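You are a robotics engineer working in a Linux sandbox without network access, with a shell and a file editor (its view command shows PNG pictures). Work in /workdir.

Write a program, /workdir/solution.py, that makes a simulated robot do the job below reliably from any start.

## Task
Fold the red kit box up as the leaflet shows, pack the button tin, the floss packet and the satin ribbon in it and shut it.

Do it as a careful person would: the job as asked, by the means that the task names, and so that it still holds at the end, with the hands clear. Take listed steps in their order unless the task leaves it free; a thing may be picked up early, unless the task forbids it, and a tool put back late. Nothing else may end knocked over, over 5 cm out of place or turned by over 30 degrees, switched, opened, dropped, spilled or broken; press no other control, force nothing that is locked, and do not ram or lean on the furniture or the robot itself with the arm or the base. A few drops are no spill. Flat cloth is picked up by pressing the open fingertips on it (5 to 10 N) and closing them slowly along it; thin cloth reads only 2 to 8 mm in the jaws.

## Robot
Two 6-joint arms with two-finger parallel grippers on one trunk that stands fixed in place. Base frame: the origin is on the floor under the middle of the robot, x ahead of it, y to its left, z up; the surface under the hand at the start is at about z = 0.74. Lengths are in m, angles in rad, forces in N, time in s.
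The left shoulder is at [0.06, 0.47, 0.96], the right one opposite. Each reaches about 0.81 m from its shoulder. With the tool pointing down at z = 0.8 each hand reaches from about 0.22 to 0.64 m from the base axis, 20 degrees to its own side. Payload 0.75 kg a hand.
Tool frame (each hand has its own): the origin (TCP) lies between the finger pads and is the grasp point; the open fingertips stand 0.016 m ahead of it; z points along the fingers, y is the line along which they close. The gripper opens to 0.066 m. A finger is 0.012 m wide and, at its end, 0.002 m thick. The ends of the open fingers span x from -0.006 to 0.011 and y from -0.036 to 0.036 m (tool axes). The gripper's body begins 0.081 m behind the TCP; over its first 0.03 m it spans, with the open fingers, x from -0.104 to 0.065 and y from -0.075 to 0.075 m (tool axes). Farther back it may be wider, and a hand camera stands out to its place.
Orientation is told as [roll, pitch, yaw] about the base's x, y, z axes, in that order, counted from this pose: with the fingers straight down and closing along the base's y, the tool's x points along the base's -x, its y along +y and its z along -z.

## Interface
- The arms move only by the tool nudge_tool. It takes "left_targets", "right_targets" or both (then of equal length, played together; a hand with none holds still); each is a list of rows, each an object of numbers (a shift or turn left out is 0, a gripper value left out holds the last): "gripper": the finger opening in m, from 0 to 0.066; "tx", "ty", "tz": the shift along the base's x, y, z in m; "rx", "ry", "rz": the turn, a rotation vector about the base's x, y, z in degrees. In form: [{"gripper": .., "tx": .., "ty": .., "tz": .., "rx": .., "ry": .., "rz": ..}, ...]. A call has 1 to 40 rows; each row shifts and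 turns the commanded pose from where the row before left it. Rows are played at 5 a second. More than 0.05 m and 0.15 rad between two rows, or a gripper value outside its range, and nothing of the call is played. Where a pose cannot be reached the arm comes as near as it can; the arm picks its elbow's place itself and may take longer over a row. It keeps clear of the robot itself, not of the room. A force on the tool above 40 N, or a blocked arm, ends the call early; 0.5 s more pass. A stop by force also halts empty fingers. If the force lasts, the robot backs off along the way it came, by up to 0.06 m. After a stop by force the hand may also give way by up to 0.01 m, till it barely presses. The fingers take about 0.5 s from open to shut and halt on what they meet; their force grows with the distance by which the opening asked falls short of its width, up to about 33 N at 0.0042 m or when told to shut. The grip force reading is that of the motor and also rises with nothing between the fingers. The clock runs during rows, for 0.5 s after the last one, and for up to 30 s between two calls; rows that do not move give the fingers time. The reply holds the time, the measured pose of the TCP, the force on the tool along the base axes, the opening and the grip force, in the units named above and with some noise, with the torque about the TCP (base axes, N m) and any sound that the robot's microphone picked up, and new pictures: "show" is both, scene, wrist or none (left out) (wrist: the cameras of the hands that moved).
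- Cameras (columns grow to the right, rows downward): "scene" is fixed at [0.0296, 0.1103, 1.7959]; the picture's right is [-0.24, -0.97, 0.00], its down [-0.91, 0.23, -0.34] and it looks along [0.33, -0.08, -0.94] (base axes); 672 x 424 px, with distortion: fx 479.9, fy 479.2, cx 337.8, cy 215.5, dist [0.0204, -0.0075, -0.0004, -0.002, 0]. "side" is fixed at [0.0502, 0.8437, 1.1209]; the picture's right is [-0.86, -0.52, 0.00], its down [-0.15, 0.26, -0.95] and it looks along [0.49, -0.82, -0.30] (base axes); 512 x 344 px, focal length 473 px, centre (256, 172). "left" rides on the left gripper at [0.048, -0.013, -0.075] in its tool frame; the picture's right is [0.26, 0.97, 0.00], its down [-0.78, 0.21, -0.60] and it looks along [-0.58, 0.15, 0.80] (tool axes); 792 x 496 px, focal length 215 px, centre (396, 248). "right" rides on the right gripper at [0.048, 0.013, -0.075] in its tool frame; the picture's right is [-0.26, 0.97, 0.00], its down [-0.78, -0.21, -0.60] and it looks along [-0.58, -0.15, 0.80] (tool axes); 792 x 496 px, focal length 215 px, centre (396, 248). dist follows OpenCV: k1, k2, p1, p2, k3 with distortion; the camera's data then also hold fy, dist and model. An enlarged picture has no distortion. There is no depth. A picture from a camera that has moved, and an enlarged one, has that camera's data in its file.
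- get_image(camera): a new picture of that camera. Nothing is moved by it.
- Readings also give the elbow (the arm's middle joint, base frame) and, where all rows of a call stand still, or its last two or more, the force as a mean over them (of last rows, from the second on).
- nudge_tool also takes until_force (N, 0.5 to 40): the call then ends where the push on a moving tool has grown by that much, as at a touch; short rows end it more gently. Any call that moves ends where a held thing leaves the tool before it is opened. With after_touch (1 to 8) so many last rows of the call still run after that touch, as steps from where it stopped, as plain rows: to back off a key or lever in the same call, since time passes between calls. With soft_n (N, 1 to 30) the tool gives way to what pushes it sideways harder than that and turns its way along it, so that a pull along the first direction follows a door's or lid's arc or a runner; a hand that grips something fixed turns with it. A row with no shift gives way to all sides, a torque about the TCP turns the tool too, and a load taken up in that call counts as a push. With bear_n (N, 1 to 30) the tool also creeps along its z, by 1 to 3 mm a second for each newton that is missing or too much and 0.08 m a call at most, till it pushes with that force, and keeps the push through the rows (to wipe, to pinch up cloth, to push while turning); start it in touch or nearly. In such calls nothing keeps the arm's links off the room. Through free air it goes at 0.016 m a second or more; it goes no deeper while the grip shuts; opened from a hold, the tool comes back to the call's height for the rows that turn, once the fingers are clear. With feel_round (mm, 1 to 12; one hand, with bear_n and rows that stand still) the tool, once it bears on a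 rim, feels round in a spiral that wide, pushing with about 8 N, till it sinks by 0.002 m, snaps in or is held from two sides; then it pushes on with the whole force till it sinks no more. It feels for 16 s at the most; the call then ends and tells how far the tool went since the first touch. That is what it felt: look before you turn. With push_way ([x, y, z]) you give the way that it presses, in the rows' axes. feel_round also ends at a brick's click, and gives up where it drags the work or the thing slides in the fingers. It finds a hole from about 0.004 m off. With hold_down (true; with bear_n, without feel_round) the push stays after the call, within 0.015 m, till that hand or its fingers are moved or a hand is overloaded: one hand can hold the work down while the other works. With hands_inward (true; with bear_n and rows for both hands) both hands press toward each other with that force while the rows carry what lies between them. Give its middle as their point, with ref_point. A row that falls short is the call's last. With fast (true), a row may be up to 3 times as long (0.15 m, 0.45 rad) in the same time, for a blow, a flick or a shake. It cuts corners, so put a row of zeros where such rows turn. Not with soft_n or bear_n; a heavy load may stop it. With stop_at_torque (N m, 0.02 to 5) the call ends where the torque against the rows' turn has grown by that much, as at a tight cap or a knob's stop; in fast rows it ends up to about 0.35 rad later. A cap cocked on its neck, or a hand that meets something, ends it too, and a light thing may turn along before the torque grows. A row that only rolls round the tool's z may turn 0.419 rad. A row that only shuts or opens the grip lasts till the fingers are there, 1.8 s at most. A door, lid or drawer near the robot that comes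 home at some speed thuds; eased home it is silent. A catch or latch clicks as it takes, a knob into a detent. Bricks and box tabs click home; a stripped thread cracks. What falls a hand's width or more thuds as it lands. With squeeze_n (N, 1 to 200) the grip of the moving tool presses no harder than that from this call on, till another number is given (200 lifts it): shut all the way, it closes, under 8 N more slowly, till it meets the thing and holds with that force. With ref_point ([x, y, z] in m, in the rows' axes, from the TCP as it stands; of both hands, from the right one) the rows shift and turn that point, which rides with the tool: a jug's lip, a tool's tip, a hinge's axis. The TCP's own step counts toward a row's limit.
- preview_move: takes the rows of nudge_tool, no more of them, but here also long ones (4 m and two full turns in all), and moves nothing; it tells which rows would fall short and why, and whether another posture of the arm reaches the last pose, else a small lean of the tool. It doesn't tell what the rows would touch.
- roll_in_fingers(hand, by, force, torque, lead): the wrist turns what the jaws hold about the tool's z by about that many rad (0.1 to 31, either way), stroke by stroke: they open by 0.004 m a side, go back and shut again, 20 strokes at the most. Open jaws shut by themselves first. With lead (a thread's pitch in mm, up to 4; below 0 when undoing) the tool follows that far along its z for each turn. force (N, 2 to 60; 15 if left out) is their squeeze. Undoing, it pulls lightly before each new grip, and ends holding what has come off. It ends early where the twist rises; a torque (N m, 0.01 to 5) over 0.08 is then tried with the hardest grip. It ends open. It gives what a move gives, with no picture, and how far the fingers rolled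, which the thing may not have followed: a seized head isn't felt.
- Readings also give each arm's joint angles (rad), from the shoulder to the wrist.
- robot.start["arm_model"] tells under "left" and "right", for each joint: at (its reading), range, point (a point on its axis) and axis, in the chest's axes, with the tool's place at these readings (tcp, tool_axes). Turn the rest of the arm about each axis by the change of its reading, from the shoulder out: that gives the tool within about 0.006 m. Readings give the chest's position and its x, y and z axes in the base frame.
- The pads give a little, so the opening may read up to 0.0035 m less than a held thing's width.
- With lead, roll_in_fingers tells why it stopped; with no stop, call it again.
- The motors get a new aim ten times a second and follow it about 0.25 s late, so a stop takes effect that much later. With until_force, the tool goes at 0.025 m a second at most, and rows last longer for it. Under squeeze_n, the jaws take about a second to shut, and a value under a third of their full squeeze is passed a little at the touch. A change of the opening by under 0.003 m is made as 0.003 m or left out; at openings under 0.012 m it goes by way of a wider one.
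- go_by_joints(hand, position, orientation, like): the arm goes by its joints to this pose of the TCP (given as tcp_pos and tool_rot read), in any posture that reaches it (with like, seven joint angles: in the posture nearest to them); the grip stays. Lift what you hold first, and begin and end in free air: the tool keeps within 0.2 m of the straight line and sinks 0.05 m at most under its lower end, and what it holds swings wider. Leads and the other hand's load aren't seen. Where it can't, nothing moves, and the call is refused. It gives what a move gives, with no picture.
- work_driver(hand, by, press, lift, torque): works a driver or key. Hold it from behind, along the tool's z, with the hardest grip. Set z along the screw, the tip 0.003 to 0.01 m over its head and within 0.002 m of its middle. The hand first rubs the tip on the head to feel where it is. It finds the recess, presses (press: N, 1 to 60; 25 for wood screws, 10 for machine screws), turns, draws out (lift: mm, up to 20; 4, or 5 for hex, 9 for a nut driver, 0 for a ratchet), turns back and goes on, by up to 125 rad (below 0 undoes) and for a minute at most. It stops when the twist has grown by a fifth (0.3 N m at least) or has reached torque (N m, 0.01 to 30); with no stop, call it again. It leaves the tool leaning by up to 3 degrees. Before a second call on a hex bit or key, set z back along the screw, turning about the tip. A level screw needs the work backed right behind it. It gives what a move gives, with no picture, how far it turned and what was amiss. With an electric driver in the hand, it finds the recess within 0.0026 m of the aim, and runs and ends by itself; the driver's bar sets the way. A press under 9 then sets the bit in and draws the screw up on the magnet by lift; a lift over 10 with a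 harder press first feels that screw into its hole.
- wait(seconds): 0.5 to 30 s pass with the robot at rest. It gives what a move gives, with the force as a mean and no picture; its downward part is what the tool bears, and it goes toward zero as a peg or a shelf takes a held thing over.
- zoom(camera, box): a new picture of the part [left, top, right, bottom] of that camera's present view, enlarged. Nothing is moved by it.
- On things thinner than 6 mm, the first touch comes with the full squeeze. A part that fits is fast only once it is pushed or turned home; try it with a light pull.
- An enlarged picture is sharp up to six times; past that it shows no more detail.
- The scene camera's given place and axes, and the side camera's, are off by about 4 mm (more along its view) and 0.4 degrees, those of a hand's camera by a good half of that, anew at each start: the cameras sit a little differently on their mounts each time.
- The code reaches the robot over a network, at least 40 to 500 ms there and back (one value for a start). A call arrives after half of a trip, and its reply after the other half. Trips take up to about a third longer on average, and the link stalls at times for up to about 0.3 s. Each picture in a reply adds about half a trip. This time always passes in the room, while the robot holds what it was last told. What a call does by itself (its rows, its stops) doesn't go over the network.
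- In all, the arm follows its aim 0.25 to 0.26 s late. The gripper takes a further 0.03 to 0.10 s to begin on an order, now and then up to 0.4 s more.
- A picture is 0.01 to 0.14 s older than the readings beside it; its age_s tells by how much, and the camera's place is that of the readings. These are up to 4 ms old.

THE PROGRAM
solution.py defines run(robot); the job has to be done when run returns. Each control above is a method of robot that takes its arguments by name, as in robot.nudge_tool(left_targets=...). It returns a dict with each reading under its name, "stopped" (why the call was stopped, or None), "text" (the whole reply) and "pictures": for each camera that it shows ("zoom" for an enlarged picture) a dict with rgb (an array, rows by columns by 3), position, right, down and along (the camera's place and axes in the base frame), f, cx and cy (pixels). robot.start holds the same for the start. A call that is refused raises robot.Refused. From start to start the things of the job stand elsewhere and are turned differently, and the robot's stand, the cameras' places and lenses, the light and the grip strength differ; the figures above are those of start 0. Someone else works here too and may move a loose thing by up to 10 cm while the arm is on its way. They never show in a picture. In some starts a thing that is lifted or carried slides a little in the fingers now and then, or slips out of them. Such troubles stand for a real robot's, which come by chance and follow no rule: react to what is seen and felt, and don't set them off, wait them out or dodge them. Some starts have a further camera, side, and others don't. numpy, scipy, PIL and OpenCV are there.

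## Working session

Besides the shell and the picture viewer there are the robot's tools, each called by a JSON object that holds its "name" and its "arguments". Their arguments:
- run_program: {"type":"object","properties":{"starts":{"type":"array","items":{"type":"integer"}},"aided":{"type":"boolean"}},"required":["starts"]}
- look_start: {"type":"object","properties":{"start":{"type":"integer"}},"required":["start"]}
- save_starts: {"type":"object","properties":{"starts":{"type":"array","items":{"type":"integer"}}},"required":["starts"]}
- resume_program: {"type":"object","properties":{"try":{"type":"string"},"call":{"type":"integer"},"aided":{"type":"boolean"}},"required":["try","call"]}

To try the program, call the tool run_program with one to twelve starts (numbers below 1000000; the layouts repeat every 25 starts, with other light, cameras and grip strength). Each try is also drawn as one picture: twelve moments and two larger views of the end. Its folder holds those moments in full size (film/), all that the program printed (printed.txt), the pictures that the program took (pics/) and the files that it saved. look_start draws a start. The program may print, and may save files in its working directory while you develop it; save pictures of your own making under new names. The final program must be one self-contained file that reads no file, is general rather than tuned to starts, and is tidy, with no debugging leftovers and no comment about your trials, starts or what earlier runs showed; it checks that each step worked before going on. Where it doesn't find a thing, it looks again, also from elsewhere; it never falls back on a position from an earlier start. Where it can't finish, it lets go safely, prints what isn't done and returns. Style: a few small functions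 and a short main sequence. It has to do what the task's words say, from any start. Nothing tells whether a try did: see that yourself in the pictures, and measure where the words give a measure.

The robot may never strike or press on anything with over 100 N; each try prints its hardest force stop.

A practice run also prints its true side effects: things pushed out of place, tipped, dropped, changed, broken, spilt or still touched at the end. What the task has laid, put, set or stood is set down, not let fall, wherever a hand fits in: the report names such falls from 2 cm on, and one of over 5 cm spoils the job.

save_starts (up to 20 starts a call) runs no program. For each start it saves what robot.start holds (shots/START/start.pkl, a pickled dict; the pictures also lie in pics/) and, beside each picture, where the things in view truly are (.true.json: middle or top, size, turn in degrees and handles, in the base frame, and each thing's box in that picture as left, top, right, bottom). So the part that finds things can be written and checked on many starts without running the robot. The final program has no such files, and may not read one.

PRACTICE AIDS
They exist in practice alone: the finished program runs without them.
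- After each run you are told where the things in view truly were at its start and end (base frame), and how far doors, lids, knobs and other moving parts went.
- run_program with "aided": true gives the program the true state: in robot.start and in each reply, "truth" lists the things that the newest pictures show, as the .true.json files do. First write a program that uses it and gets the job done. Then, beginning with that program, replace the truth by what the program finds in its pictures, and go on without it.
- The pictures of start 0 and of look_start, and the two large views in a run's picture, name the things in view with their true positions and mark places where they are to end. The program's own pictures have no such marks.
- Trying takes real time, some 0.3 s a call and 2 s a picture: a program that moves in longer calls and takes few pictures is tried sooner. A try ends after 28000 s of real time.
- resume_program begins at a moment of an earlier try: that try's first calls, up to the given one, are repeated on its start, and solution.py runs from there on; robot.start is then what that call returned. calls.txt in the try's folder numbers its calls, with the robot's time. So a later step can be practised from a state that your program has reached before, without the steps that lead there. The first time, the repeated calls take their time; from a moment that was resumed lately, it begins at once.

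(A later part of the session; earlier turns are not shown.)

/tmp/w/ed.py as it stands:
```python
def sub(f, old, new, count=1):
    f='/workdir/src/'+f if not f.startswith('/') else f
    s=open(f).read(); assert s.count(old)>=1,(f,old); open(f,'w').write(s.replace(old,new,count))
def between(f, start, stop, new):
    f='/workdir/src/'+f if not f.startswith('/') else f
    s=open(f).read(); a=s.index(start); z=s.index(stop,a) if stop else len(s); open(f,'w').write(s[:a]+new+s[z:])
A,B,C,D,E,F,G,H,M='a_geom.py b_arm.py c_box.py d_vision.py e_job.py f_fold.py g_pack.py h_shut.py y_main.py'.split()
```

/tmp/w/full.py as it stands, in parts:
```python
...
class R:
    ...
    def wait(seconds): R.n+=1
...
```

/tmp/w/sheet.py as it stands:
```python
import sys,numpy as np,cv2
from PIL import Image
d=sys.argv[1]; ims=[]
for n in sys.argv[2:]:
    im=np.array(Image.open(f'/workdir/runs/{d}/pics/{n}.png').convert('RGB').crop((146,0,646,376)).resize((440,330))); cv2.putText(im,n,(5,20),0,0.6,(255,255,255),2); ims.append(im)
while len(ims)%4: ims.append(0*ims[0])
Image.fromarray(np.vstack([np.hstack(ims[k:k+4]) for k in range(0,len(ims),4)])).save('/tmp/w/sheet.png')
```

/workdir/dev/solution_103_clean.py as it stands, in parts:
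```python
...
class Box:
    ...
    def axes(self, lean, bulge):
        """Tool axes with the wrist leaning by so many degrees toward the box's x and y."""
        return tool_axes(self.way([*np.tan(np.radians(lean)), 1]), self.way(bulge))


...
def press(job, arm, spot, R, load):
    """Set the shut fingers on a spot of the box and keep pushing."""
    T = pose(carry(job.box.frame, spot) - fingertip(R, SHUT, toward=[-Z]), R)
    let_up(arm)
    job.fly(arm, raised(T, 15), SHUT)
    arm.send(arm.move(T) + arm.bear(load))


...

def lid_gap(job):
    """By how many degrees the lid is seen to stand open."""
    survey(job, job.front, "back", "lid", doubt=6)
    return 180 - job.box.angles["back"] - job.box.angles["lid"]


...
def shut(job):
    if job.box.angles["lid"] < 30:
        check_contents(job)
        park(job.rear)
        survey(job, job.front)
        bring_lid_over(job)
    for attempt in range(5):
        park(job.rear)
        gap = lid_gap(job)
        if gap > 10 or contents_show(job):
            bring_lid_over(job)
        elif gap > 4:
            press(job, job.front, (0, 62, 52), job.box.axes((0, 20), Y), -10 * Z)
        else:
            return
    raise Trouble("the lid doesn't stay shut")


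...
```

View /workdir/runs/103_start230/film.png

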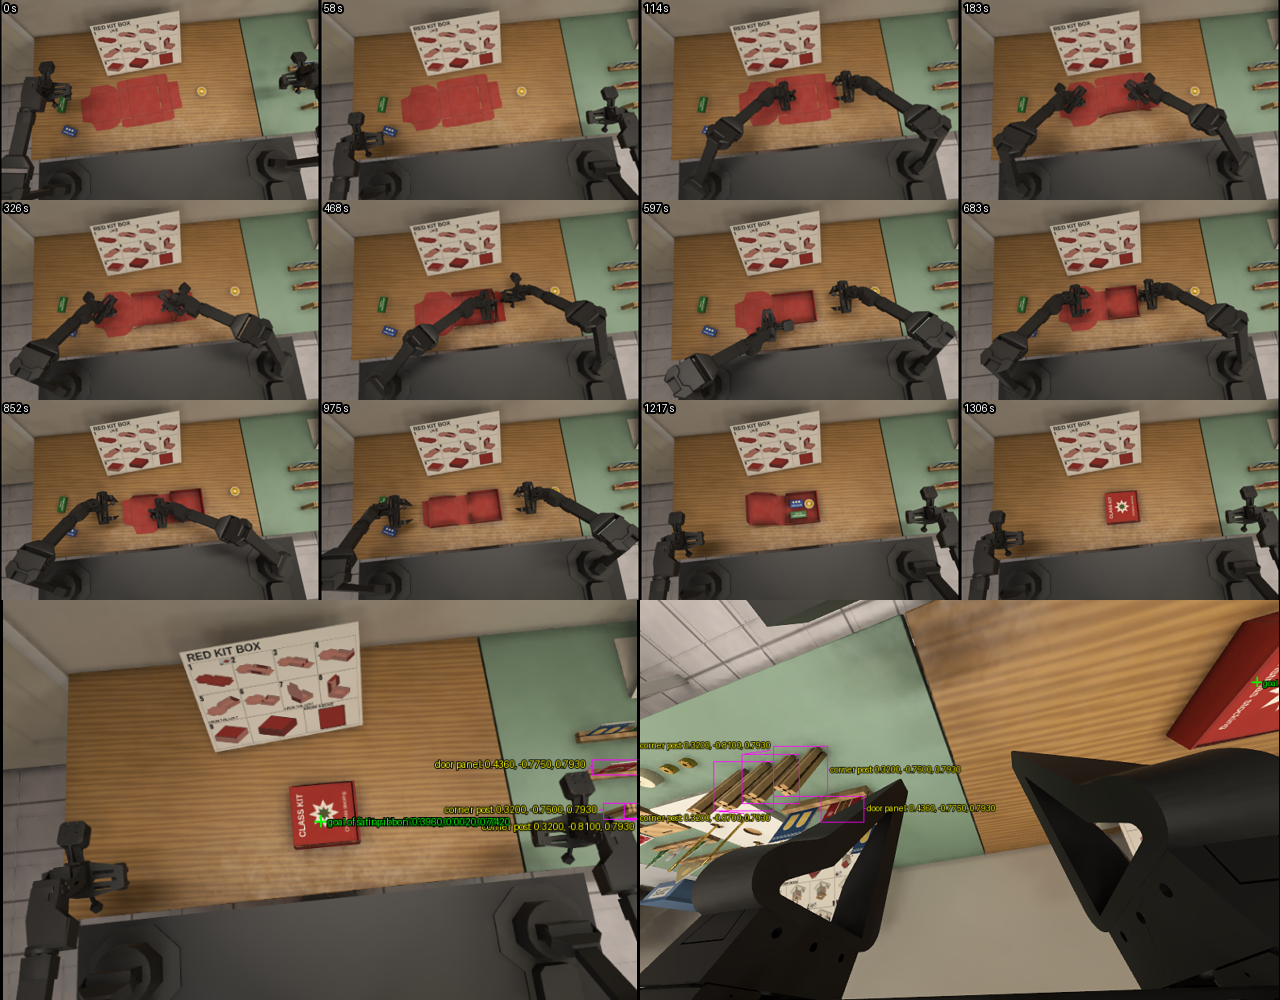

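```bash
cd /workdir; python3 /tmp/w/sheet.py 103_start230 467_left 469_left 484_left 486_left 488_left 493_left 499_left 520_right; awk '$2>1040 && $2<1170' runs/103_start230/calls.txt | tr '\n' ';'
```

```text
398 1044.3 s nudge_tool;399 1050.9 s nudge_tool;400 1059.5 s wait;401 1064.9 s nudge_tool;402 1067.0 s nudge_tool;403 1072.6 s nudge_tool;404 1072.7 s get_image;405 1075.1 s nudge_tool;406 1081.2 s nudge_tool;407 1084.6 s nudge_tool;408 1084.7 s get_image;409 1086.7 s nudge_tool;410 1086.8 s get_image;411 1089.4 s nudge_tool;412 1092.0 s nudge_tool;413 1099.9 s nudge_tool;414 1100.0 s get_image;415 1100.3 s get_image;416 1103.5 s nudge_tool;417 1104.7 s nudge_tool;418 1106.7 s nudge_tool;419 1107.8 s nudge_tool;420 1107.9 s get_image;421 1109.8 s nudge_tool;422 1115.6 s nudge_tool;423 1115.7 s get_image;424 1117.7 s nudge_tool;425 1117.8 s get_image;426 1120.4 s nudge_tool;427 1123.6 s nudge_tool;428 1126.2 s nudge_tool;429 1127.2 s nudge_tool;430 1128.2 s nudge_tool;431 1129.8 s nudge_tool;432 1137.6 s nudge_tool;433 1138.6 s nudge_tool;434 1140.2 s nudge_tool;435 1141.4 s nudge_tool;436 1145.8 s nudge_tool;437 1145.9 s get_image;438 1150.9 s nudge_tool;439 1154.3 s nudge_tool;440 1154.4 s get_image;441 1156.5 s nudge_tool;442 1156.5 s get_image;443 1159.2 s nudge_tool;444 1159.2 s get_image;445 1161.8 s nudge_tool;446 1165.0 s nudge_tool;
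```

View /tmp/w/sheet.png

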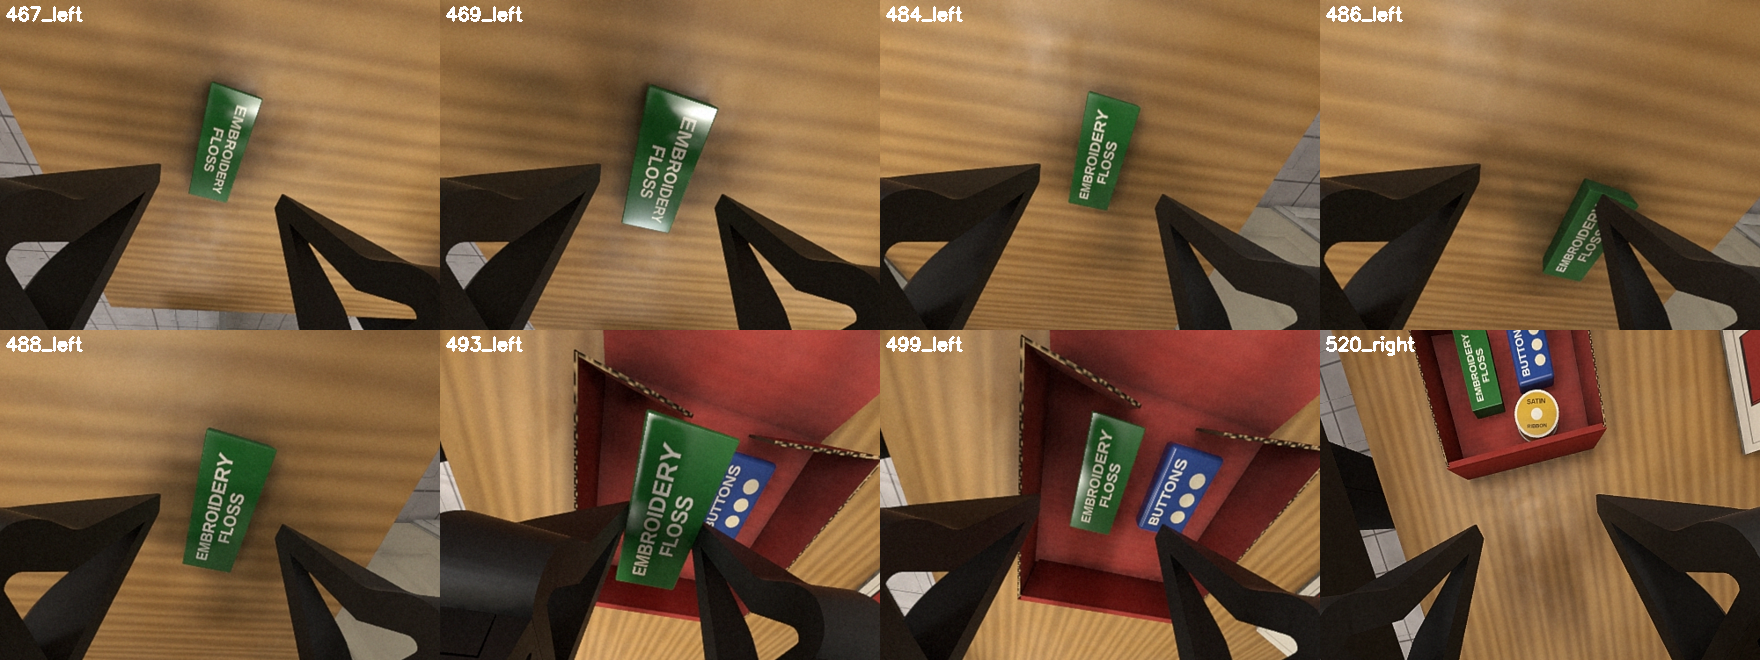

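```bash
cd /workdir; python3 - <<'E'
exec(open('/tmp/w/ed.py').read())
sub(H,"press(job, job.front, (0, 62, 52), job.box.axes((0, 20), Y), -10 * Z)","press_lid_flush(job, force=3 * attempt)")
sub(H,"def lid_gap(job):",'''def press_lid_flush(job, force):
    """Nothing stops the lid at the rim, so more force than its friction asks for would sink it into the box."""
    press(job, job.front, (0, 62, 49), job.box.axes((0, 20), Y), -force * Z)
    job.robot.wait(seconds=5)


def lid_gap(job):''')
E
cat src/[a-y]_*.py > solution.py; python3 -m py_compile solution.py && diff solution.py dev/solution_103_clean.py
```

```text
1740,1745d1739
< def press_lid_flush(job, force):
<     """Nothing stops the lid at the rim, so more force than its friction asks for would sink it into the box."""
<     press(job, job.front, (0, 62, 49), job.box.axes((0, 20), Y), -force * Z)
<     job.robot.wait(seconds=5)
< 
< 
1779c1773
<             press_lid_flush(job, force=3 * attempt)
---
>             press(job, job.front, (0, 62, 52), job.box.axes((0, 20), Y), -10 * Z)
```

{"name": "run_program", "arguments": {"starts": [233,235,236,237,238,239,240,241,242,243,244,245]}}

```text
start 233: the program ran to its end; ended at 1317 s after 476 calls; force stops 0; side effects: none; picture: runs/104_start233/film.png
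truly, at the start (base frame, m): red kit box middle [0.357, 0.119, 0.741], turned -40.0 degrees; button tin middle [0.32, 0.353, 0.749], turned 16.0 degrees; red kit box inside top [0.358, 0.12, 0.742], turned -40.0 degrees; floss packet middle [0.385, 0.513, 0.749], turned -75.0 degrees; satin ribbon middle [0.573, -0.221, 0.749], turned 169.0 degrees; red kit box right front ear middle [0.367, -0.035, 0.741], turned to -0.0 degrees (shut 90.0, open 0.0); red kit box front wall middle [0.286, 0.034, 0.741], turned to -0.0 degrees (shut 90.0, open 0.0); red kit box wall top middle [0.268, 0.013, 0.741], turned to -0.0 degrees (shut 90.0, open 0.0); red kit box inner wall middle [0.25, -0.009, 0.741], turned to -0.0 degrees (shut 90.0, open 0.0); red kit box right side middle [0.439, 0.05, 0.741], turned to -0.0 degrees (shut 90.0, open 0.0); red kit box left lid wing middle [0.425, 0.352, 0.741], turned to 0.0 degrees (shut 90.0, open 0.0); red kit box left front ear middle [0.204, 0.102, 0.741], turned to -0.0 degrees (shut 90.0, open 0.0); red kit box left back ear middle [0.346, 0.272, 0.741], turned to 0.0 degrees (shut 90.0, open 0.0); red kit box lid middle [0.497, 0.286, 0.741], turned to 0.0 degrees (shut 90.0, open 0.0); red kit box left side middle [0.275, 0.188, 0.741], turned to -0.0 degrees (shut 90.0, open 0.0); red kit box right back ear middle [0.51, 0.134, 0.741], turned to 0.0 degrees (shut 90.0, open 0.0)
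truly, at the end (base frame, m): red kit box middle [0.401, -0.012, 0.741], turned -1.0 degrees; button tin middle [0.43, 0.015, 0.751], turned -89.0 degrees; red kit box inside top [0.401, -0.011, 0.742], turned -1.0 degrees; floss packet middle [0.369, 0.005, 0.751], turned -91.0 degrees; satin ribbon middle [0.416, -0.061, 0.751], turned -100.0 degrees; corner post middle [0.32, -0.75, 0.793], turned -90.0 degrees; corner post middle [0.32, -0.81, 0.793], turned -90.0 degrees; door panel middle [0.436, -0.775, 0.793], turned -90.0 degrees; red kit box left front ear middle [0.348, -0.094, 0.767], turned to 89.6 degrees (shut 90.0, open 0.0); red kit box wall top middle [0.4, -0.095, 0.793], turned to 94.7 degrees (shut 90.0, open 0.0); corner post middle [0.32, -0.87, 0.793], turned -90.0 degrees
truly, parts that move: red kit box right front ear turns from 90 (shut) to 0 (open) degrees: -0 at the start, -8.1 to 131.6 on the way, 89.6 at the end; red kit box front wall turns from 90 (shut) to 0 (open) degrees: -0 at the start, -0 to 90.5 on the way, 89.5 at the end; red kit box wall top turns from 90 (shut) to 0 (open) degrees: -0 at the start, -0 to 109.8 on the way, 94.7 at the end; red kit box inner wall turns from 90 (shut) to 0 (open) degrees: -0 at the start, -0.1 to 91.7 on the way, 84.5 at the end; red kit box right side turns from 90 (shut) to 0 (open) degrees: -0 at the start, -0 to 141.7 on the way, 89.6 at the end; red kit box left lid wing turns from 90 (shut) to 0 (open) degrees: 0 at the start, 0 to 153.9 on the way, 91.4 at the end; red kit box left front ear turns from 90 (shut) to 0 (open) degrees: -0 at the start, -26.8 to 131.3 on the way, 89.6 at the end; red kit box left back ear turns from 90 (shut) to 0 (open) degrees: 0 at the start, -26.8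 to 165.1 on the way, 97.7 at the end
The box is folded, packed and shut.

start 235: the program ran to its end; ended at 1422 s after 522 calls; force stops 0; side effects: none; picture: runs/104_start235/film.png
truly, at the start (base frame, m): red kit box middle [0.483, 0.045, 0.741], turned -174.0 degrees; button tin middle [0.686, 0.218, 0.749], turned -99.0 degrees; red kit box inside top [0.483, 0.044, 0.742], turned -174.0 degrees; floss packet middle [0.6, 0.321, 0.749], turned -133.0 degrees; satin ribbon middle [0.487, -0.374, 0.749], turned -15.0 degrees; red kit box right front ear middle [0.364, 0.144, 0.741], turned to -0.0 degrees (shut 90.0, open 0.0); red kit box inner wall middle [0.464, 0.211, 0.741], turned to -0.0 degrees (shut 90.0, open 0.0); red kit box wall top middle [0.467, 0.184, 0.741], turned to -0.0 degrees (shut 90.0, open 0.0); red kit box right back ear middle [0.389, -0.076, 0.741], turned to 0.0 degrees (shut 90.0, open 0.0); red kit box front wall middle [0.47, 0.155, 0.741], turned to -0.0 degrees (shut 90.0, open 0.0); red kit box right lid wing middle [0.41, -0.186, 0.741], turned to 0.0 degrees (shut 90.0, open 0.0); red kit box right side middle [0.376, 0.033, 0.741], turned to -0.0 degrees (shut 90.0, open 0.0); red kit box back wall middle [0.495, -0.065, 0.741], turned to -0.0 degrees (shut 90.0, open 0.0); red kit box lid middle [0.507, -0.171, 0.741], turned to 0.0 degrees (shut 90.0, open 0.0); red kit box left front ear middle [0.576, 0.168, 0.741], turned to -0.0 degrees (shut 90.0, open 0.0); red kit box lid flap middle [0.519, -0.273, 0.741], turned to 0.0 degrees (shut 90.0, open 0.0)
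truly, at the end (base frame, m): red kit box middle [0.399, -0.001, 0.741], turned -180.0 degrees; button tin middle [0.425, 0.034, 0.751], turned -89.0 degrees; red kit box inside top [0.399, -0.002, 0.742], turned -180.0 degrees; floss packet middle [0.368, 0.019, 0.751], turned -90.0 degrees; satin ribbon middle [0.42, -0.04, 0.751], turned 75.0 degrees; red kit box right back ear middle [0.346, -0.08, 0.767], turned to 97.5 degrees (shut 90.0, open 0.0)
truly, parts that move: red kit box right front ear turns from 90 (shut) to 0 (open) degrees: -0 at the start, -25.1 to 131.2 on the way, 89.6 at the end; red kit box inner wall turns from 90 (shut) to 0 (open) degrees: -0 at the start, -0.1 to 128.1 on the way, 88.7 at the end; red kit box wall top turns from 90 (shut) to 0 (open) degrees: -0 at the start, -0.1 to 92.1 on the way, 90.5 at the end; red kit box right back ear turns from 90 (shut) to 0 (open) degrees: 0 at the start, -25 to 166.9 on the way, 97.5 at the end; red kit box front wall turns from 90 (shut) to 0 (open) degrees: -0 at the start, -0 to 90.5 on the way, 89.5 at the end; red kit box right lid wing turns from 90 (shut) to 0 (open) degrees: 0 at the start, 0 to 157.1 on the way, 93.4 at the end; red kit box right side turns from 90 (shut) to 0 (open) degrees: -0 at the start, -0 to 148 on the way, 89.4 at the end; red kit box back wall turns from 90 (shut) to 0 (open) degrees: -0 at the start, -0.8 to 90.6 on the way, 88.5 at the end
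The box is folded, packed and shut.

start 236: the program ran to its end; ended at 1249 s after 463 calls; force stops 0; side effects: none; picture: runs/104_start236/film.png
truly, at the start (base frame, m): red kit box middle [0.436, 0.205, 0.741], turned 169.0 degrees; button tin middle [0.302, 0.509, 0.749], turned -132.0 degrees; red kit box inside top [0.435, 0.204, 0.742], turned 169.0 degrees; floss packet middle [0.311, 0.43, 0.749], turned 3.0 degrees; satin ribbon middle [0.435, -0.315, 0.749], turned -163.0 degrees; red kit box right lid wing middle [0.296, 0.007, 0.741], turned to 0.0 degrees (shut 90.0, open 0.0); red kit box right back ear middle [0.309, 0.118, 0.741], turned to 0.0 degrees (shut 90.0, open 0.0); red kit box lid middle [0.393, -0.008, 0.741], turned to 0.0 degrees (shut 90.0, open 0.0); red kit box back wall middle [0.414, 0.096, 0.741], turned to -0.0 degrees (shut 90.0, open 0.0); red kit box lid flap middle [0.372, -0.109, 0.741], turned to 0.0 degrees (shut 90.0, open 0.0); red kit box right side middle [0.331, 0.226, 0.741], turned to -0.0 degrees (shut 90.0, open 0.0); red kit box left lid wing middle [0.488, -0.032, 0.741], turned to 0.0 degrees (shut 90.0, open 0.0); red kit box left back ear middle [0.519, 0.076, 0.741], turned to 0.0 degrees (shut 90.0, open 0.0); red kit box right front ear middle [0.353, 0.335, 0.741], turned to -0.0 degrees (shut 90.0, open 0.0); red kit box left side middle [0.541, 0.184, 0.741], turned to -0.0 degrees (shut 90.0, open 0.0); red kit box inner wall middle [0.469, 0.369, 0.741], turned to -0.0 degrees (shut 90.0, open 0.0)
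truly, at the end (base frame, m): red kit box middle [0.402, 0.007, 0.741], turned -178.0 degrees; button tin middle [0.429, 0.034, 0.751], turned -87.0 degrees; red kit box inside top [0.402, 0.005, 0.742], turned -178.0 degrees; floss packet middle [0.372, 0.025, 0.751], turned 92.0 degrees; satin ribbon middle [0.425, -0.038, 0.751], turned 109.0 degrees; corner post middle [0.32, -0.75, 0.793], turned -90.0 degrees; corner post middle [0.32, -0.81, 0.793], turned -90.0 degrees; door panel middle [0.436, -0.775, 0.793], turned -90.0 degrees; corner post middle [0.32, -0.87, 0.793], turned -90.0 degrees; window panel middle [0.544, -0.775, 0.793], turned -90.0 degrees
truly, parts that move: red kit box right lid wing turns from 90 (shut) to 0 (open) degrees: 0 at the start, 0 to 157.2 on the way, 93.4 at the end; red kit box right back ear turns from 90 (shut) to 0 (open) degrees: 0 at the start, -23.9 to 164.9 on the way, 97.4 at the end; red kit box lid turns from 90 (shut) to 0 (open) degrees: 0 at the start, -1.6 to 92.2 on the way, 92.2 at the end; red kit box back wall turns from 90 (shut) to 0 (open) degrees: -0 at the start, -0.8 to 90.6 on the way, 88.4 at the end; red kit box lid flap turns from 90 (shut) to 0 (open) degrees: 0 at the start, -14.8 to 122.4 on the way, 87.7 at the end; red kit box right side turns from 90 (shut) to 0 (open) degrees: -0 at the start, -0 to 147.6 on the way, 89.7 at the end; red kit box left lid wing turns from 90 (shut) to 0 (open) degrees: 0 at the start, 0 to 146.3 on the way, 88 at the end; red kit box left back ear turns from 90 (shut) to 0 (open) degrees: 0 at the start, -10.2 to 164.6 on the way, 97.3 at the end
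The box is folded, packed and shut.

start 237: the program ran to its end; ended at 1292 s after 452 calls; force stops 0; side effects: none; picture: runs/104_start237/film.png
truly, at the start (base frame, m): red kit box middle [0.461, 0.124, 0.741], turned 153.0 degrees; button tin middle [0.398, 0.37, 0.749], turned -70.0 degrees; red kit box inside top [0.461, 0.123, 0.742], turned 153.0 degrees; floss packet middle [0.618, 0.379, 0.749], turned 32.0 degrees; satin ribbon middle [0.612, -0.399, 0.749], turned 134.0 degrees; red kit box lid middle [0.363, -0.07, 0.741], turned to 0.0 degrees (shut 90.0, open 0.0); red kit box right lid wing middle [0.274, -0.029, 0.741], turned to 0.0 degrees (shut 90.0, open 0.0); red kit box back wall middle [0.412, 0.026, 0.741], turned to -0.0 degrees (shut 90.0, open 0.0); red kit box right front ear middle [0.416, 0.272, 0.741], turned to -0.0 degrees (shut 90.0, open 0.0); red kit box right back ear middle [0.317, 0.074, 0.741], turned to 0.0 degrees (shut 90.0, open 0.0); red kit box lid flap middle [0.317, -0.162, 0.741], turned to 0.0 degrees (shut 90.0, open 0.0); red kit box left lid wing middle [0.449, -0.118, 0.741], turned to 0.0 degrees (shut 90.0, open 0.0); red kit box left back ear middle [0.507, -0.022, 0.741], turned to 0.0 degrees (shut 90.0, open 0.0); red kit box inner wall middle [0.537, 0.274, 0.741], turned to -0.0 degrees (shut 90.0, open 0.0); red kit box wall top middle [0.524, 0.249, 0.741], turned to -0.0 degrees (shut 90.0, open 0.0); red kit box front wall middle [0.511, 0.223, 0.741], turned to -0.0 degrees (shut 90.0, open 0.0)
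truly, at the end (base frame, m): red kit box middle [0.408, 0.002, 0.741], turned -179.0 degrees; button tin middle [0.434, 0.031, 0.751], turned -89.0 degrees; red kit box inside top [0.408, 0.0, 0.742], turned -179.0 degrees; floss packet middle [0.378, 0.021, 0.751], turned 91.0 degrees; satin ribbon middle [0.427, -0.044, 0.751], turned -136.0 degrees; corner post middle [0.37, -0.85, 0.793], turned -90.0 degrees; red kit box right front ear middle [0.356, 0.083, 0.767], turned to 89.6 degrees (shut 90.0, open 0.0); red kit box wall top middle [0.407, 0.084, 0.793], turned to 94.7 degrees (shut 90.0, open 0.0)
truly, parts that move: red kit box lid turns from 90 (shut) to 0 (open) degrees: 0 at the start, -1.3 to 93.2 on the way, 93.2 at the end; red kit box right lid wing turns from 90 (shut) to 0 (open) degrees: 0 at the start, 0 to 157.6 on the way, 93.6 at the end; red kit box back wall turns from 90 (shut) to 0 (open) degrees: -0 at the start, -1.2 to 90.6 on the way, 88.8 at the end; red kit box right front ear turns from 90 (shut) to 0 (open) degrees: -0 at the start, -27.7 to 132.3 on the way, 89.6 at the end; red kit box right back ear turns from 90 (shut) to 0 (open) degrees: 0 at the start, -27.7 to 163.8 on the way, 95.9 at the end; red kit box lid flap turns from 90 (shut) to 0 (open) degrees: 0 at the start, -15.1 to 120.5 on the way, 86.8 at the end; red kit box left lid wing turns from 90 (shut) to 0 (open) degrees: 0 at the start, 0 to 151.7 on the way, 90 at the end; red kit box left back ear turns from 90 (shut) to 0 (open) degrees: 0 at the start, -6.7 to 165.6 on the way, 98 at the end
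The box is folded, packed and shut.

start 238: the program ran to its end; ended at 1344 s after 462 calls; force stops 0; side effects: none; picture: runs/104_start238/film.png
truly, at the start (base frame, m): red kit box middle [0.419, 0.085, 0.741], turned 150.0 degrees; button tin middle [0.398, 0.322, 0.749], turned 107.0 degrees; red kit box inside top [0.418, 0.084, 0.742], turned 150.0 degrees; floss packet middle [0.551, 0.312, 0.749], turned -172.0 degrees; satin ribbon middle [0.589, -0.263, 0.749], turned 164.0 degrees; red kit box back wall middle [0.363, -0.01, 0.741], turned to -0.0 degrees (shut 90.0, open 0.0); red kit box lid middle [0.309, -0.103, 0.741], turned to -0.0 degrees (shut 90.0, open 0.0); red kit box left back ear middle [0.455, -0.063, 0.741], turned to 0.0 degrees (shut 90.0, open 0.0); red kit box left lid wing middle [0.392, -0.155, 0.741], turned to 0.0 degrees (shut 90.0, open 0.0); red kit box right back ear middle [0.271, 0.044, 0.741], turned to 0.0 degrees (shut 90.0, open 0.0); red kit box right lid wing middle [0.222, -0.056, 0.741], turned to 0.0 degrees (shut 90.0, open 0.0); red kit box inner wall middle [0.503, 0.23, 0.741], turned to -0.0 degrees (shut 90.0, open 0.0); red kit box right front ear middle [0.383, 0.235, 0.741], turned to -0.0 degrees (shut 90.0, open 0.0); red kit box lid flap middle [0.257, -0.192, 0.741], turned to 0.0 degrees (shut 90.0, open 0.0); red kit box wall top middle [0.489, 0.205, 0.741], turned to -0.0 degrees (shut 90.0, open 0.0); red kit box left side middle [0.511, 0.031, 0.741], turned to -0.0 degrees (shut 90.0, open 0.0)
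truly, at the end (base frame, m): red kit box middle [0.402, 0.005, 0.741], turned -179.0 degrees; button tin middle [0.43, 0.035, 0.751], turned 91.0 degrees; red kit box inside top [0.402, 0.004, 0.742], turned -179.0 degrees; floss packet middle [0.371, 0.027, 0.751], turned -89.0 degrees; satin ribbon middle [0.425, -0.038, 0.751], turned -80.0 degrees; corner post middle [0.37, -0.85, 0.793], turned -90.0 degrees; red kit box right front ear middle [0.349, 0.086, 0.767], turned to 89.6 degrees (shut 90.0, open 0.0); red kit box wall top middle [0.401, 0.087, 0.793], turned to 94.9 degrees (shut 90.0, open 0.0)
truly, parts that move: red kit box back wall turns from 90 (shut) to 0 (open) degrees: -0 at the start, -1.7 to 90.6 on the way, 88.4 at the end; red kit box lid turns from 90 (shut) to 0 (open) degrees: -0 at the start, -1.5 to 92.9 on the way, 92.9 at the end; red kit box left back ear turns from 90 (shut) to 0 (open) degrees: 0 at the start, -4.8 to 166.4 on the way, 96.8 at the end; red kit box left lid wing turns from 90 (shut) to 0 (open) degrees: 0 at the start, 0 to 152.3 on the way, 90.4 at the end; red kit box right back ear turns from 90 (shut) to 0 (open) degrees: 0 at the start, -27.7 to 164.7 on the way, 96.9 at the end; red kit box right lid wing turns from 90 (shut) to 0 (open) degrees: 0 at the start, 0 to 158.5 on the way, 94.3 at the end; red kit box inner wall turns from 90 (shut) to 0 (open) degrees: -0 at the start, -0.1 to 106.5 on the way, 84.2 at the end; red kit box right front ear turns from 90 (shut) to 0 (open) degrees: -0 at the start, -27.7 to 132.1 on the way, 89.6 at the end
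The box is folded, packed and shut.

start 239: the program ran to its end; ended at 1293 s after 458 calls; force stops 0; side effects: none; picture: runs/104_start239/film.png
truly, at the start (base frame, m): red kit box middle [0.433, 0.017, 0.741], turned 172.0 degrees; button tin middle [0.565, 0.427, 0.749], turned -8.0 degrees; red kit box inside top [0.432, 0.016, 0.742], turned 172.0 degrees; floss packet middle [0.479, 0.328, 0.749], turned -71.0 degrees; satin ribbon middle [0.589, -0.296, 0.749], turned 14.0 degrees; red kit box right back ear middle [0.312, -0.078, 0.741], turned to 0.0 degrees (shut 90.0, open 0.0); red kit box back wall middle [0.418, -0.093, 0.741], turned to -0.0 degrees (shut 90.0, open 0.0); red kit box right lid wing middle [0.306, -0.189, 0.741], turned to 0.0 degrees (shut 90.0, open 0.0); red kit box right front ear middle [0.341, 0.142, 0.741], turned to -0.0 degrees (shut 90.0, open 0.0); red kit box lid middle [0.404, -0.199, 0.741], turned to 0.0 degrees (shut 90.0, open 0.0); red kit box right side middle [0.326, 0.031, 0.741], turned to -0.0 degrees (shut 90.0, open 0.0); red kit box inner wall middle [0.455, 0.183, 0.741], turned to -0.0 degrees (shut 90.0, open 0.0); red kit box wall top middle [0.451, 0.155, 0.741], turned to -0.0 degrees (shut 90.0, open 0.0); red kit box front wall middle [0.447, 0.127, 0.741], turned to -0.0 degrees (shut 90.0, open 0.0); red kit box left back ear middle [0.524, -0.106, 0.741], turned to 0.0 degrees (shut 90.0, open 0.0); red kit box left lid wing middle [0.5, -0.215, 0.741], turned to 0.0 degrees (shut 90.0, open 0.0)
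truly, at the end (base frame, m): red kit box middle [0.402, 0.001, 0.741], turned -179.0 degrees; button tin middle [0.428, 0.032, 0.751], turned -89.0 degrees; red kit box inside top [0.402, 0.0, 0.742], turned -179.0 degrees; floss packet middle [0.37, 0.019, 0.751], turned -89.0 degrees; satin ribbon middle [0.423, -0.04, 0.751], turned -74.0 degrees; corner post middle [0.42, -0.8, 0.793], turned -90.0 degrees; red kit box wall top middle [0.401, 0.083, 0.793], turned to 94.4 degrees (shut 90.0, open 0.0); red kit box right front ear middle [0.349, 0.083, 0.767], turned to 89.6 degrees (shut 90.0, open 0.0)
truly, parts that move: red kit box right back ear turns from 90 (shut) to 0 (open) degrees: 0 at the start, -26 to 163.8 on the way, 95.8 at the end; red kit box back wall turns from 90 (shut) to 0 (open) degrees: -0 at the start, -0.6 to 90.6 on the way, 88.5 at the end; red kit box right lid wing turns from 90 (shut) to 0 (open) degrees: 0 at the start, 0 to 158.7 on the way, 94.4 at the end; red kit box right front ear turns from 90 (shut) to 0 (open) degrees: -0 at the start, -26 to 133.4 on the way, 89.6 at the end; red kit box lid turns from 90 (shut) to 0 (open) degrees: 0 at the start, -1.5 to 93.2 on the way, 93.2 at the end; red kit box right side turns from 90 (shut) to 0 (open) degrees: -0 at the start, -0 to 148.3 on the way, 89.6 at the end; red kit box inner wall turns from 90 (shut) to 0 (open) degrees: -0 at the start, -0.1 to 95.3 on the way, 84.8 at the end; red kit box wall top turns from 90 (shut) to 0 (open) degrees: -0 at the start, -0 to 114.9 on the way, 94.4 at the end
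The box is folded, packed and shut.

start 240: the program ran to its end; ended at 1406 s after 473 calls; force stops 0; side effects: none; picture: runs/104_start240/film.png
truly, at the start (base frame, m): red kit box middle [0.41, 0.099, 0.741], turned -172.0 degrees; button tin middle [0.605, 0.384, 0.749], turned 83.0 degrees; red kit box inside top [0.41, 0.098, 0.742], turned -172.0 degrees; floss packet middle [0.398, 0.372, 0.749], turned -11.0 degrees; satin ribbon middle [0.328, -0.308, 0.749], turned 33.0 degrees; red kit box inner wall middle [0.386, 0.264, 0.741], turned to -0.0 degrees (shut 90.0, open 0.0); red kit box wall top middle [0.39, 0.237, 0.741], turned to -0.0 degrees (shut 90.0, open 0.0); red kit box right back ear middle [0.32, -0.025, 0.741], turned to 0.0 degrees (shut 90.0, open 0.0); red kit box front wall middle [0.394, 0.209, 0.741], turned to -0.0 degrees (shut 90.0, open 0.0); red kit box right front ear middle [0.289, 0.194, 0.741], turned to -0.0 degrees (shut 90.0, open 0.0); red kit box right side middle [0.304, 0.084, 0.741], turned to -0.0 degrees (shut 90.0, open 0.0); red kit box right lid wing middle [0.345, -0.134, 0.741], turned to 0.0 degrees (shut 90.0, open 0.0); red kit box back wall middle [0.426, -0.01, 0.741], turned to -0.0 degrees (shut 90.0, open 0.0); red kit box left front ear middle [0.5, 0.225, 0.741], turned to -0.0 degrees (shut 90.0, open 0.0); red kit box lid middle [0.442, -0.116, 0.741], turned to 0.0 degrees (shut 90.0, open 0.0); red kit box left back ear middle [0.532, 0.006, 0.741], turned to 0.0 degrees (shut 90.0, open 0.0)
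truly, at the end (base frame, m): red kit box middle [0.398, 0.007, 0.741], turned -179.0 degrees; button tin middle [0.423, 0.036, 0.751], turned 91.0 degrees; red kit box inside top [0.398, 0.005, 0.742], turned -179.0 degrees; floss packet middle [0.367, 0.026, 0.751], turned -89.0 degrees; satin ribbon middle [0.42, -0.033, 0.751], turned -57.0 degrees; corner post middle [0.37, -0.85, 0.793], turned -90.0 degrees; red kit box wall top middle [0.397, 0.089, 0.793], turned to 95.1 degrees (shut 90.0, open 0.0); red kit box right front ear middle [0.345, 0.088, 0.767], turned to 89.6 degrees (shut 90.0, open 0.0)
truly, parts that move: red kit box inner wall turns from 90 (shut) to 0 (open) degrees: -0 at the start, -0.1 to 91.9 on the way, 84.1 at the end; red kit box wall top turns from 90 (shut) to 0 (open) degrees: -0 at the start, -0 to 112.8 on the way, 95.1 at the end; red kit box right back ear turns from 90 (shut) to 0 (open) degrees: 0 at the start, -27.7 to 165.1 on the way, 94.7 at the end; red kit box front wall turns from 90 (shut) to 0 (open) degrees: -0 at the start, -0 to 90.5 on the way, 89.5 at the end; red kit box right front ear turns from 90 (shut) to 0 (open) degrees: -0 at the start, -27.7 to 132.3 on the way, 89.6 at the end; red kit box right side turns from 90 (shut) to 0 (open) degrees: -0 at the start, -0 to 149.5 on the way, 89.7 at the end; red kit box right lid wing turns from 90 (shut) to 0 (open) degrees: 0 at the start, 0 to 158.9 on the way, 94.6 at the end; red kit box back wall turns from 90 (shut) to 0 (open) degrees: -0 at the start, -0.7 to 90.6 on the way, 88.2 at the end
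The box is folded, packed and shut.

start 241: the program ran to its end; ended at 1438 s after 556 calls; force stops 0; side effects: none; picture: runs/104_start241/film.png
truly, at the start (base frame, m): red kit box middle [0.371, 0.048, 0.741], turned 153.0 degrees; button tin middle [0.407, 0.315, 0.749], turned -29.0 degrees; red kit box inside top [0.37, 0.047, 0.742], turned 153.0 degrees; floss packet middle [0.259, 0.29, 0.749], turned -83.0 degrees; satin ribbon middle [0.542, -0.339, 0.749], turned -10.0 degrees; red kit box back wall middle [0.321, -0.051, 0.741], turned to -0.0 degrees (shut 90.0, open 0.0); red kit box lid middle [0.273, -0.146, 0.741], turned to 0.0 degrees (shut 90.0, open 0.0); red kit box right back ear middle [0.226, -0.002, 0.741], turned to 0.0 degrees (shut 90.0, open 0.0); red kit box right lid wing middle [0.184, -0.106, 0.741], turned to 0.0 degrees (shut 90.0, open 0.0); red kit box left back ear middle [0.417, -0.098, 0.741], turned to 0.0 degrees (shut 90.0, open 0.0); red kit box left lid wing middle [0.359, -0.194, 0.741], turned to 0.0 degrees (shut 90.0, open 0.0); red kit box inner wall middle [0.445, 0.198, 0.741], turned to -0.0 degrees (shut 90.0, open 0.0); red kit box wall top middle [0.433, 0.173, 0.741], turned to -0.0 degrees (shut 90.0, open 0.0); red kit box right front ear middle [0.325, 0.196, 0.741], turned to -0.0 degrees (shut 90.0, open 0.0); red kit box front wall middle [0.42, 0.147, 0.741], turned to -0.0 degrees (shut 90.0, open 0.0); red kit box lid flap middle [0.227, -0.238, 0.741], turned to 0.0 degrees (shut 90.0, open 0.0)
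truly, at the end (base frame, m): red kit box middle [0.394, -0.002, 0.741], turned -179.0 degrees; button tin middle [0.423, 0.023, 0.751], turned -89.0 degrees; red kit box inside top [0.394, -0.003, 0.742], turned -179.0 degrees; floss packet middle [0.363, 0.016, 0.751], turned 91.0 degrees; satin ribbon middle [0.416, -0.044, 0.751], turned 26.0 degrees; red kit box right back ear middle [0.342, -0.082, 0.767], turned to 96.5 degrees (shut 90.0, open 0.0)
truly, parts that move: red kit box back wall turns from 90 (shut) to 0 (open) degrees: -0 at the start, -0.8 to 90.6 on the way, 88.4 at the end; red kit box lid turns from 90 (shut) to 0 (open) degrees: 0 at the start, -1.4 to 92 on the way, 92 at the end; red kit box right back ear turns from 90 (shut) to 0 (open) degrees: 0 at the start, -27.7 to 164.8 on the way, 96.5 at the end; red kit box right lid wing turns from 90 (shut) to 0 (open) degrees: 0 at the start, 0 to 157.5 on the way, 93.5 at the end; red kit box left back ear turns from 90 (shut) to 0 (open) degrees: 0 at the start, -6.1 to 164.9 on the way, 96.5 at the end; red kit box left lid wing turns from 90 (shut) to 0 (open) degrees: 0 at the start, 0 to 155.6 on the way, 92.2 at the end; red kit box inner wall turns from 90 (shut) to 0 (open) degrees: -0 at the start, -0.1 to 125.8 on the way, 87.5 at the end; red kit box wall top turns from 90 (shut) to 0 (open) degrees: -0 at the start, -0.1 to 93.3 on the way, 91.7 at the end
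Trouble: the flap doesn't come up
The box is folded, packed and shut.

start 242: the program ran to its end; ended at 1586 s after 535 calls; force stops 1, the hardest at 40 N; side effects: none; picture: runs/104_start242/film.png
truly, at the start (base frame, m): red kit box middle [0.482, 0.033, 0.741], turned 172.0 degrees; button tin middle [0.321, 0.326, 0.749], turned 33.0 degrees; red kit box inside top [0.482, 0.032, 0.742], turned 172.0 degrees; floss packet middle [0.513, 0.321, 0.749], turned -11.0 degrees; satin ribbon middle [0.508, -0.368, 0.749], turned -139.0 degrees; red kit box right back ear middle [0.361, -0.06, 0.741], turned to 0.0 degrees (shut 90.0, open 0.0); red kit box right lid wing middle [0.353, -0.172, 0.741], turned to 0.0 degrees (shut 90.0, open 0.0); red kit box back wall middle [0.466, -0.077, 0.741], turned to -0.0 degrees (shut 90.0, open 0.0); red kit box lid middle [0.451, -0.182, 0.741], turned to 0.0 degrees (shut 90.0, open 0.0); red kit box right side middle [0.376, 0.049, 0.741], turned to -0.0 degrees (shut 90.0, open 0.0); red kit box lid flap middle [0.436, -0.284, 0.741], turned to 0.0 degrees (shut 90.0, open 0.0); red kit box right front ear middle [0.393, 0.159, 0.741], turned to -0.0 degrees (shut 90.0, open 0.0); red kit box left lid wing middle [0.547, -0.2, 0.741], turned to 0.0 degrees (shut 90.0, open 0.0); red kit box left back ear middle [0.572, -0.091, 0.741], turned to 0.0 degrees (shut 90.0, open 0.0); red kit box front wall middle [0.499, 0.143, 0.741], turned to -0.0 degrees (shut 90.0, open 0.0); red kit box wall top middle [0.503, 0.171, 0.741], turned to -0.0 degrees (shut 90.0, open 0.0)
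truly, at the end (base frame, m): red kit box middle [0.402, 0.009, 0.741], turned -179.0 degrees; button tin middle [0.428, 0.038, 0.751], turned 91.0 degrees; red kit box inside top [0.402, 0.008, 0.742], turned -179.0 degrees; floss packet middle [0.371, 0.029, 0.751], turned -90.0 degrees; satin ribbon middle [0.423, -0.034, 0.751], turned 132.0 degrees; corner post middle [0.37, -0.85, 0.793], turned -90.0 degrees; red kit box right front ear middle [0.349, 0.09, 0.767], turned to 89.6 degrees (shut 90.0, open 0.0); red kit box wall top middle [0.401, 0.091, 0.793], turned to 92.3 degrees (shut 90.0, open 0.0)
truly, parts that move: red kit box right back ear turns from 90 (shut) to 0 (open) degrees: 0 at the start, -27.7 to 165.1 on the way, 97.2 at the end; red kit box right lid wing turns from 90 (shut) to 0 (open) degrees: 0 at the start, 0 to 158.4 on the way, 94.4 at the end; red kit box back wall turns from 90 (shut) to 0 (open) degrees: -0 at the start, -0.6 to 90.6 on the way, 88.5 at the end; red kit box lid turns from 90 (shut) to 0 (open) degrees: 0 at the start, -1.3 to 92.3 on the way, 92.3 at the end; red kit box right side turns from 90 (shut) to 0 (open) degrees: -0 at the start, -0 to 149.6 on the way, 89.4 at the end; red kit box lid flap turns from 90 (shut) to 0 (open) degrees: 0 at the start, -15.4 to 127.5 on the way, 87.7 at the end; red kit box right front ear turns from 90 (shut) to 0 (open) degrees: -0 at the start, -27.7 to 132.9 on the way, 89.6 at the end; red kit box left lid wing turns from 90 (shut) to 0 (open) degrees: 0 at the start, 0 to 163.4 on the way, 98.1 at the end
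Trouble: stopped in row 8 (right hand): the force on the tool passed its limit at 40 N (the readings are from after the stop); the commanded pose is now the measured one
The box is folded, packed and shut.

start 243: the program ran to its end; ended at 1317 s after 502 calls; force stops 1, the hardest at 40 N; side effects: none; picture: runs/104_start243/film.png
truly, at the start (base frame, m): red kit box middle [0.444, 0.177, 0.741], turned 165.0 degrees; button tin middle [0.317, 0.378, 0.749], turned -138.0 degrees; red kit box inside top [0.443, 0.176, 0.742], turned 165.0 degrees; floss packet middle [0.58, 0.488, 0.749], turned -18.0 degrees; satin ribbon middle [0.601, -0.208, 0.749], turned 63.0 degrees; red kit box right lid wing middle [0.293, -0.013, 0.741], turned to 0.0 degrees (shut 90.0, open 0.0); red kit box right back ear middle [0.313, 0.097, 0.741], turned to 0.0 degrees (shut 90.0, open 0.0); red kit box lid middle [0.389, -0.034, 0.741], turned to 0.0 degrees (shut 90.0, open 0.0); red kit box back wall middle [0.416, 0.07, 0.741], turned to -0.0 degrees (shut 90.0, open 0.0); red kit box lid flap middle [0.362, -0.133, 0.741], turned to 0.0 degrees (shut 90.0, open 0.0); red kit box right front ear middle [0.369, 0.312, 0.741], turned to -0.0 degrees (shut 90.0, open 0.0); red kit box right side middle [0.34, 0.204, 0.741], turned to -0.0 degrees (shut 90.0, open 0.0); red kit box inner wall middle [0.486, 0.338, 0.741], turned to -0.0 degrees (shut 90.0, open 0.0); red kit box left lid wing middle [0.482, -0.062, 0.741], turned to 0.0 degrees (shut 90.0, open 0.0); red kit box wall top middle [0.479, 0.311, 0.741], turned to -0.0 degrees (shut 90.0, open 0.0); red kit box front wall middle [0.472, 0.284, 0.741], turned to -0.0 degrees (shut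 90.0, open 0.0)
truly, at the end (base frame, m): red kit box middle [0.394, 0.005, 0.741], turned -179.0 degrees; button tin middle [0.422, 0.031, 0.751], turned -88.0 degrees; red kit box inside top [0.394, 0.004, 0.742], turned -179.0 degrees; floss packet middle [0.363, 0.022, 0.751], turned -90.0 degrees; satin ribbon middle [0.415, -0.041, 0.751], turned 124.0 degrees; corner post middle [0.37, -0.85, 0.793], turned -90.0 degrees; red kit box wall top middle [0.392, 0.088, 0.793], turned to 90.5 degrees (shut 90.0, open 0.0); red kit box right front ear middle [0.34, 0.086, 0.767], turned to 89.6 degrees (shut 90.0, open 0.0)
truly, parts that move: red kit box right lid wing turns from 90 (shut) to 0 (open) degrees: 0 at the start, 0 to 157.8 on the way, 93.8 at the end; red kit box right back ear turns from 90 (shut) to 0 (open) degrees: 0 at the start, -32.3 to 164.5 on the way, 92 at the end; red kit box lid turns from 90 (shut) to 0 (open) degrees: 0 at the start, -1.4 to 92.2 on the way, 92.2 at the end; red kit box back wall turns from 90 (shut) to 0 (open) degrees: -0 at the start, -1 to 90.6 on the way, 88.4 at the end; red kit box lid flap turns from 90 (shut) to 0 (open) degrees: 0 at the start, -16.1 to 114.1 on the way, 87.7 at the end; red kit box right front ear turns from 90 (shut) to 0 (open) degrees: -0 at the start, -32.4 to 134.1 on the way, 89.6 at the end; red kit box right side turns from 90 (shut) to 0 (open) degrees: -0 at the start, -0 to 151.1 on the way, 89.3 at the end; red kit box inner wall turns from 90 (shut) to 0 (open) degrees: -0 at the start, -0 to 126.5 on the way, 88.7 at the end
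Trouble: stopped in row 17 (left hand): the force on the tool passed its limit at 40 N (the readings are from after the stop); the commanded pose is now the measured one
The box is folded, packed and shut.

start 244: the program ran to its end; ended at 1194 s after 433 calls; force stops 0; side effects: none; picture: runs/104_start244/film.png
truly, at the start (base frame, m): red kit box middle [0.396, 0.103, 0.741], turned -168.0 degrees; button tin middle [0.442, 0.467, 0.749], turned 171.0 degrees; red kit box inside top [0.397, 0.102, 0.742], turned -168.0 degrees; floss packet middle [0.669, 0.303, 0.749], turned -154.0 degrees; satin ribbon middle [0.46, -0.435, 0.749], turned -45.0 degrees; red kit box right back ear middle [0.315, -0.027, 0.741], turned to 0.0 degrees (shut 90.0, open 0.0); red kit box right lid wing middle [0.346, -0.134, 0.741], turned to 0.0 degrees (shut 90.0, open 0.0); red kit box right side middle [0.292, 0.081, 0.741], turned to -0.0 degrees (shut 90.0, open 0.0); red kit box back wall middle [0.419, -0.006, 0.741], turned to -0.0 degrees (shut 90.0, open 0.0); red kit box lid middle [0.441, -0.11, 0.741], turned to 0.0 degrees (shut 90.0, open 0.0); red kit box inner wall middle [0.362, 0.266, 0.741], turned to -0.0 degrees (shut 90.0, open 0.0); red kit box wall top middle [0.368, 0.239, 0.741], turned to -0.0 degrees (shut 90.0, open 0.0); red kit box front wall middle [0.374, 0.211, 0.741], turned to -0.0 degrees (shut 90.0, open 0.0); red kit box right front ear middle [0.269, 0.19, 0.741], turned to -0.0 degrees (shut 90.0, open 0.0); red kit box left front ear middle [0.478, 0.234, 0.741], turned to -0.0 degrees (shut 90.0, open 0.0); red kit box lid flap middle [0.462, -0.211, 0.741], turned to 0.0 degrees (shut 90.0, open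 0.0)
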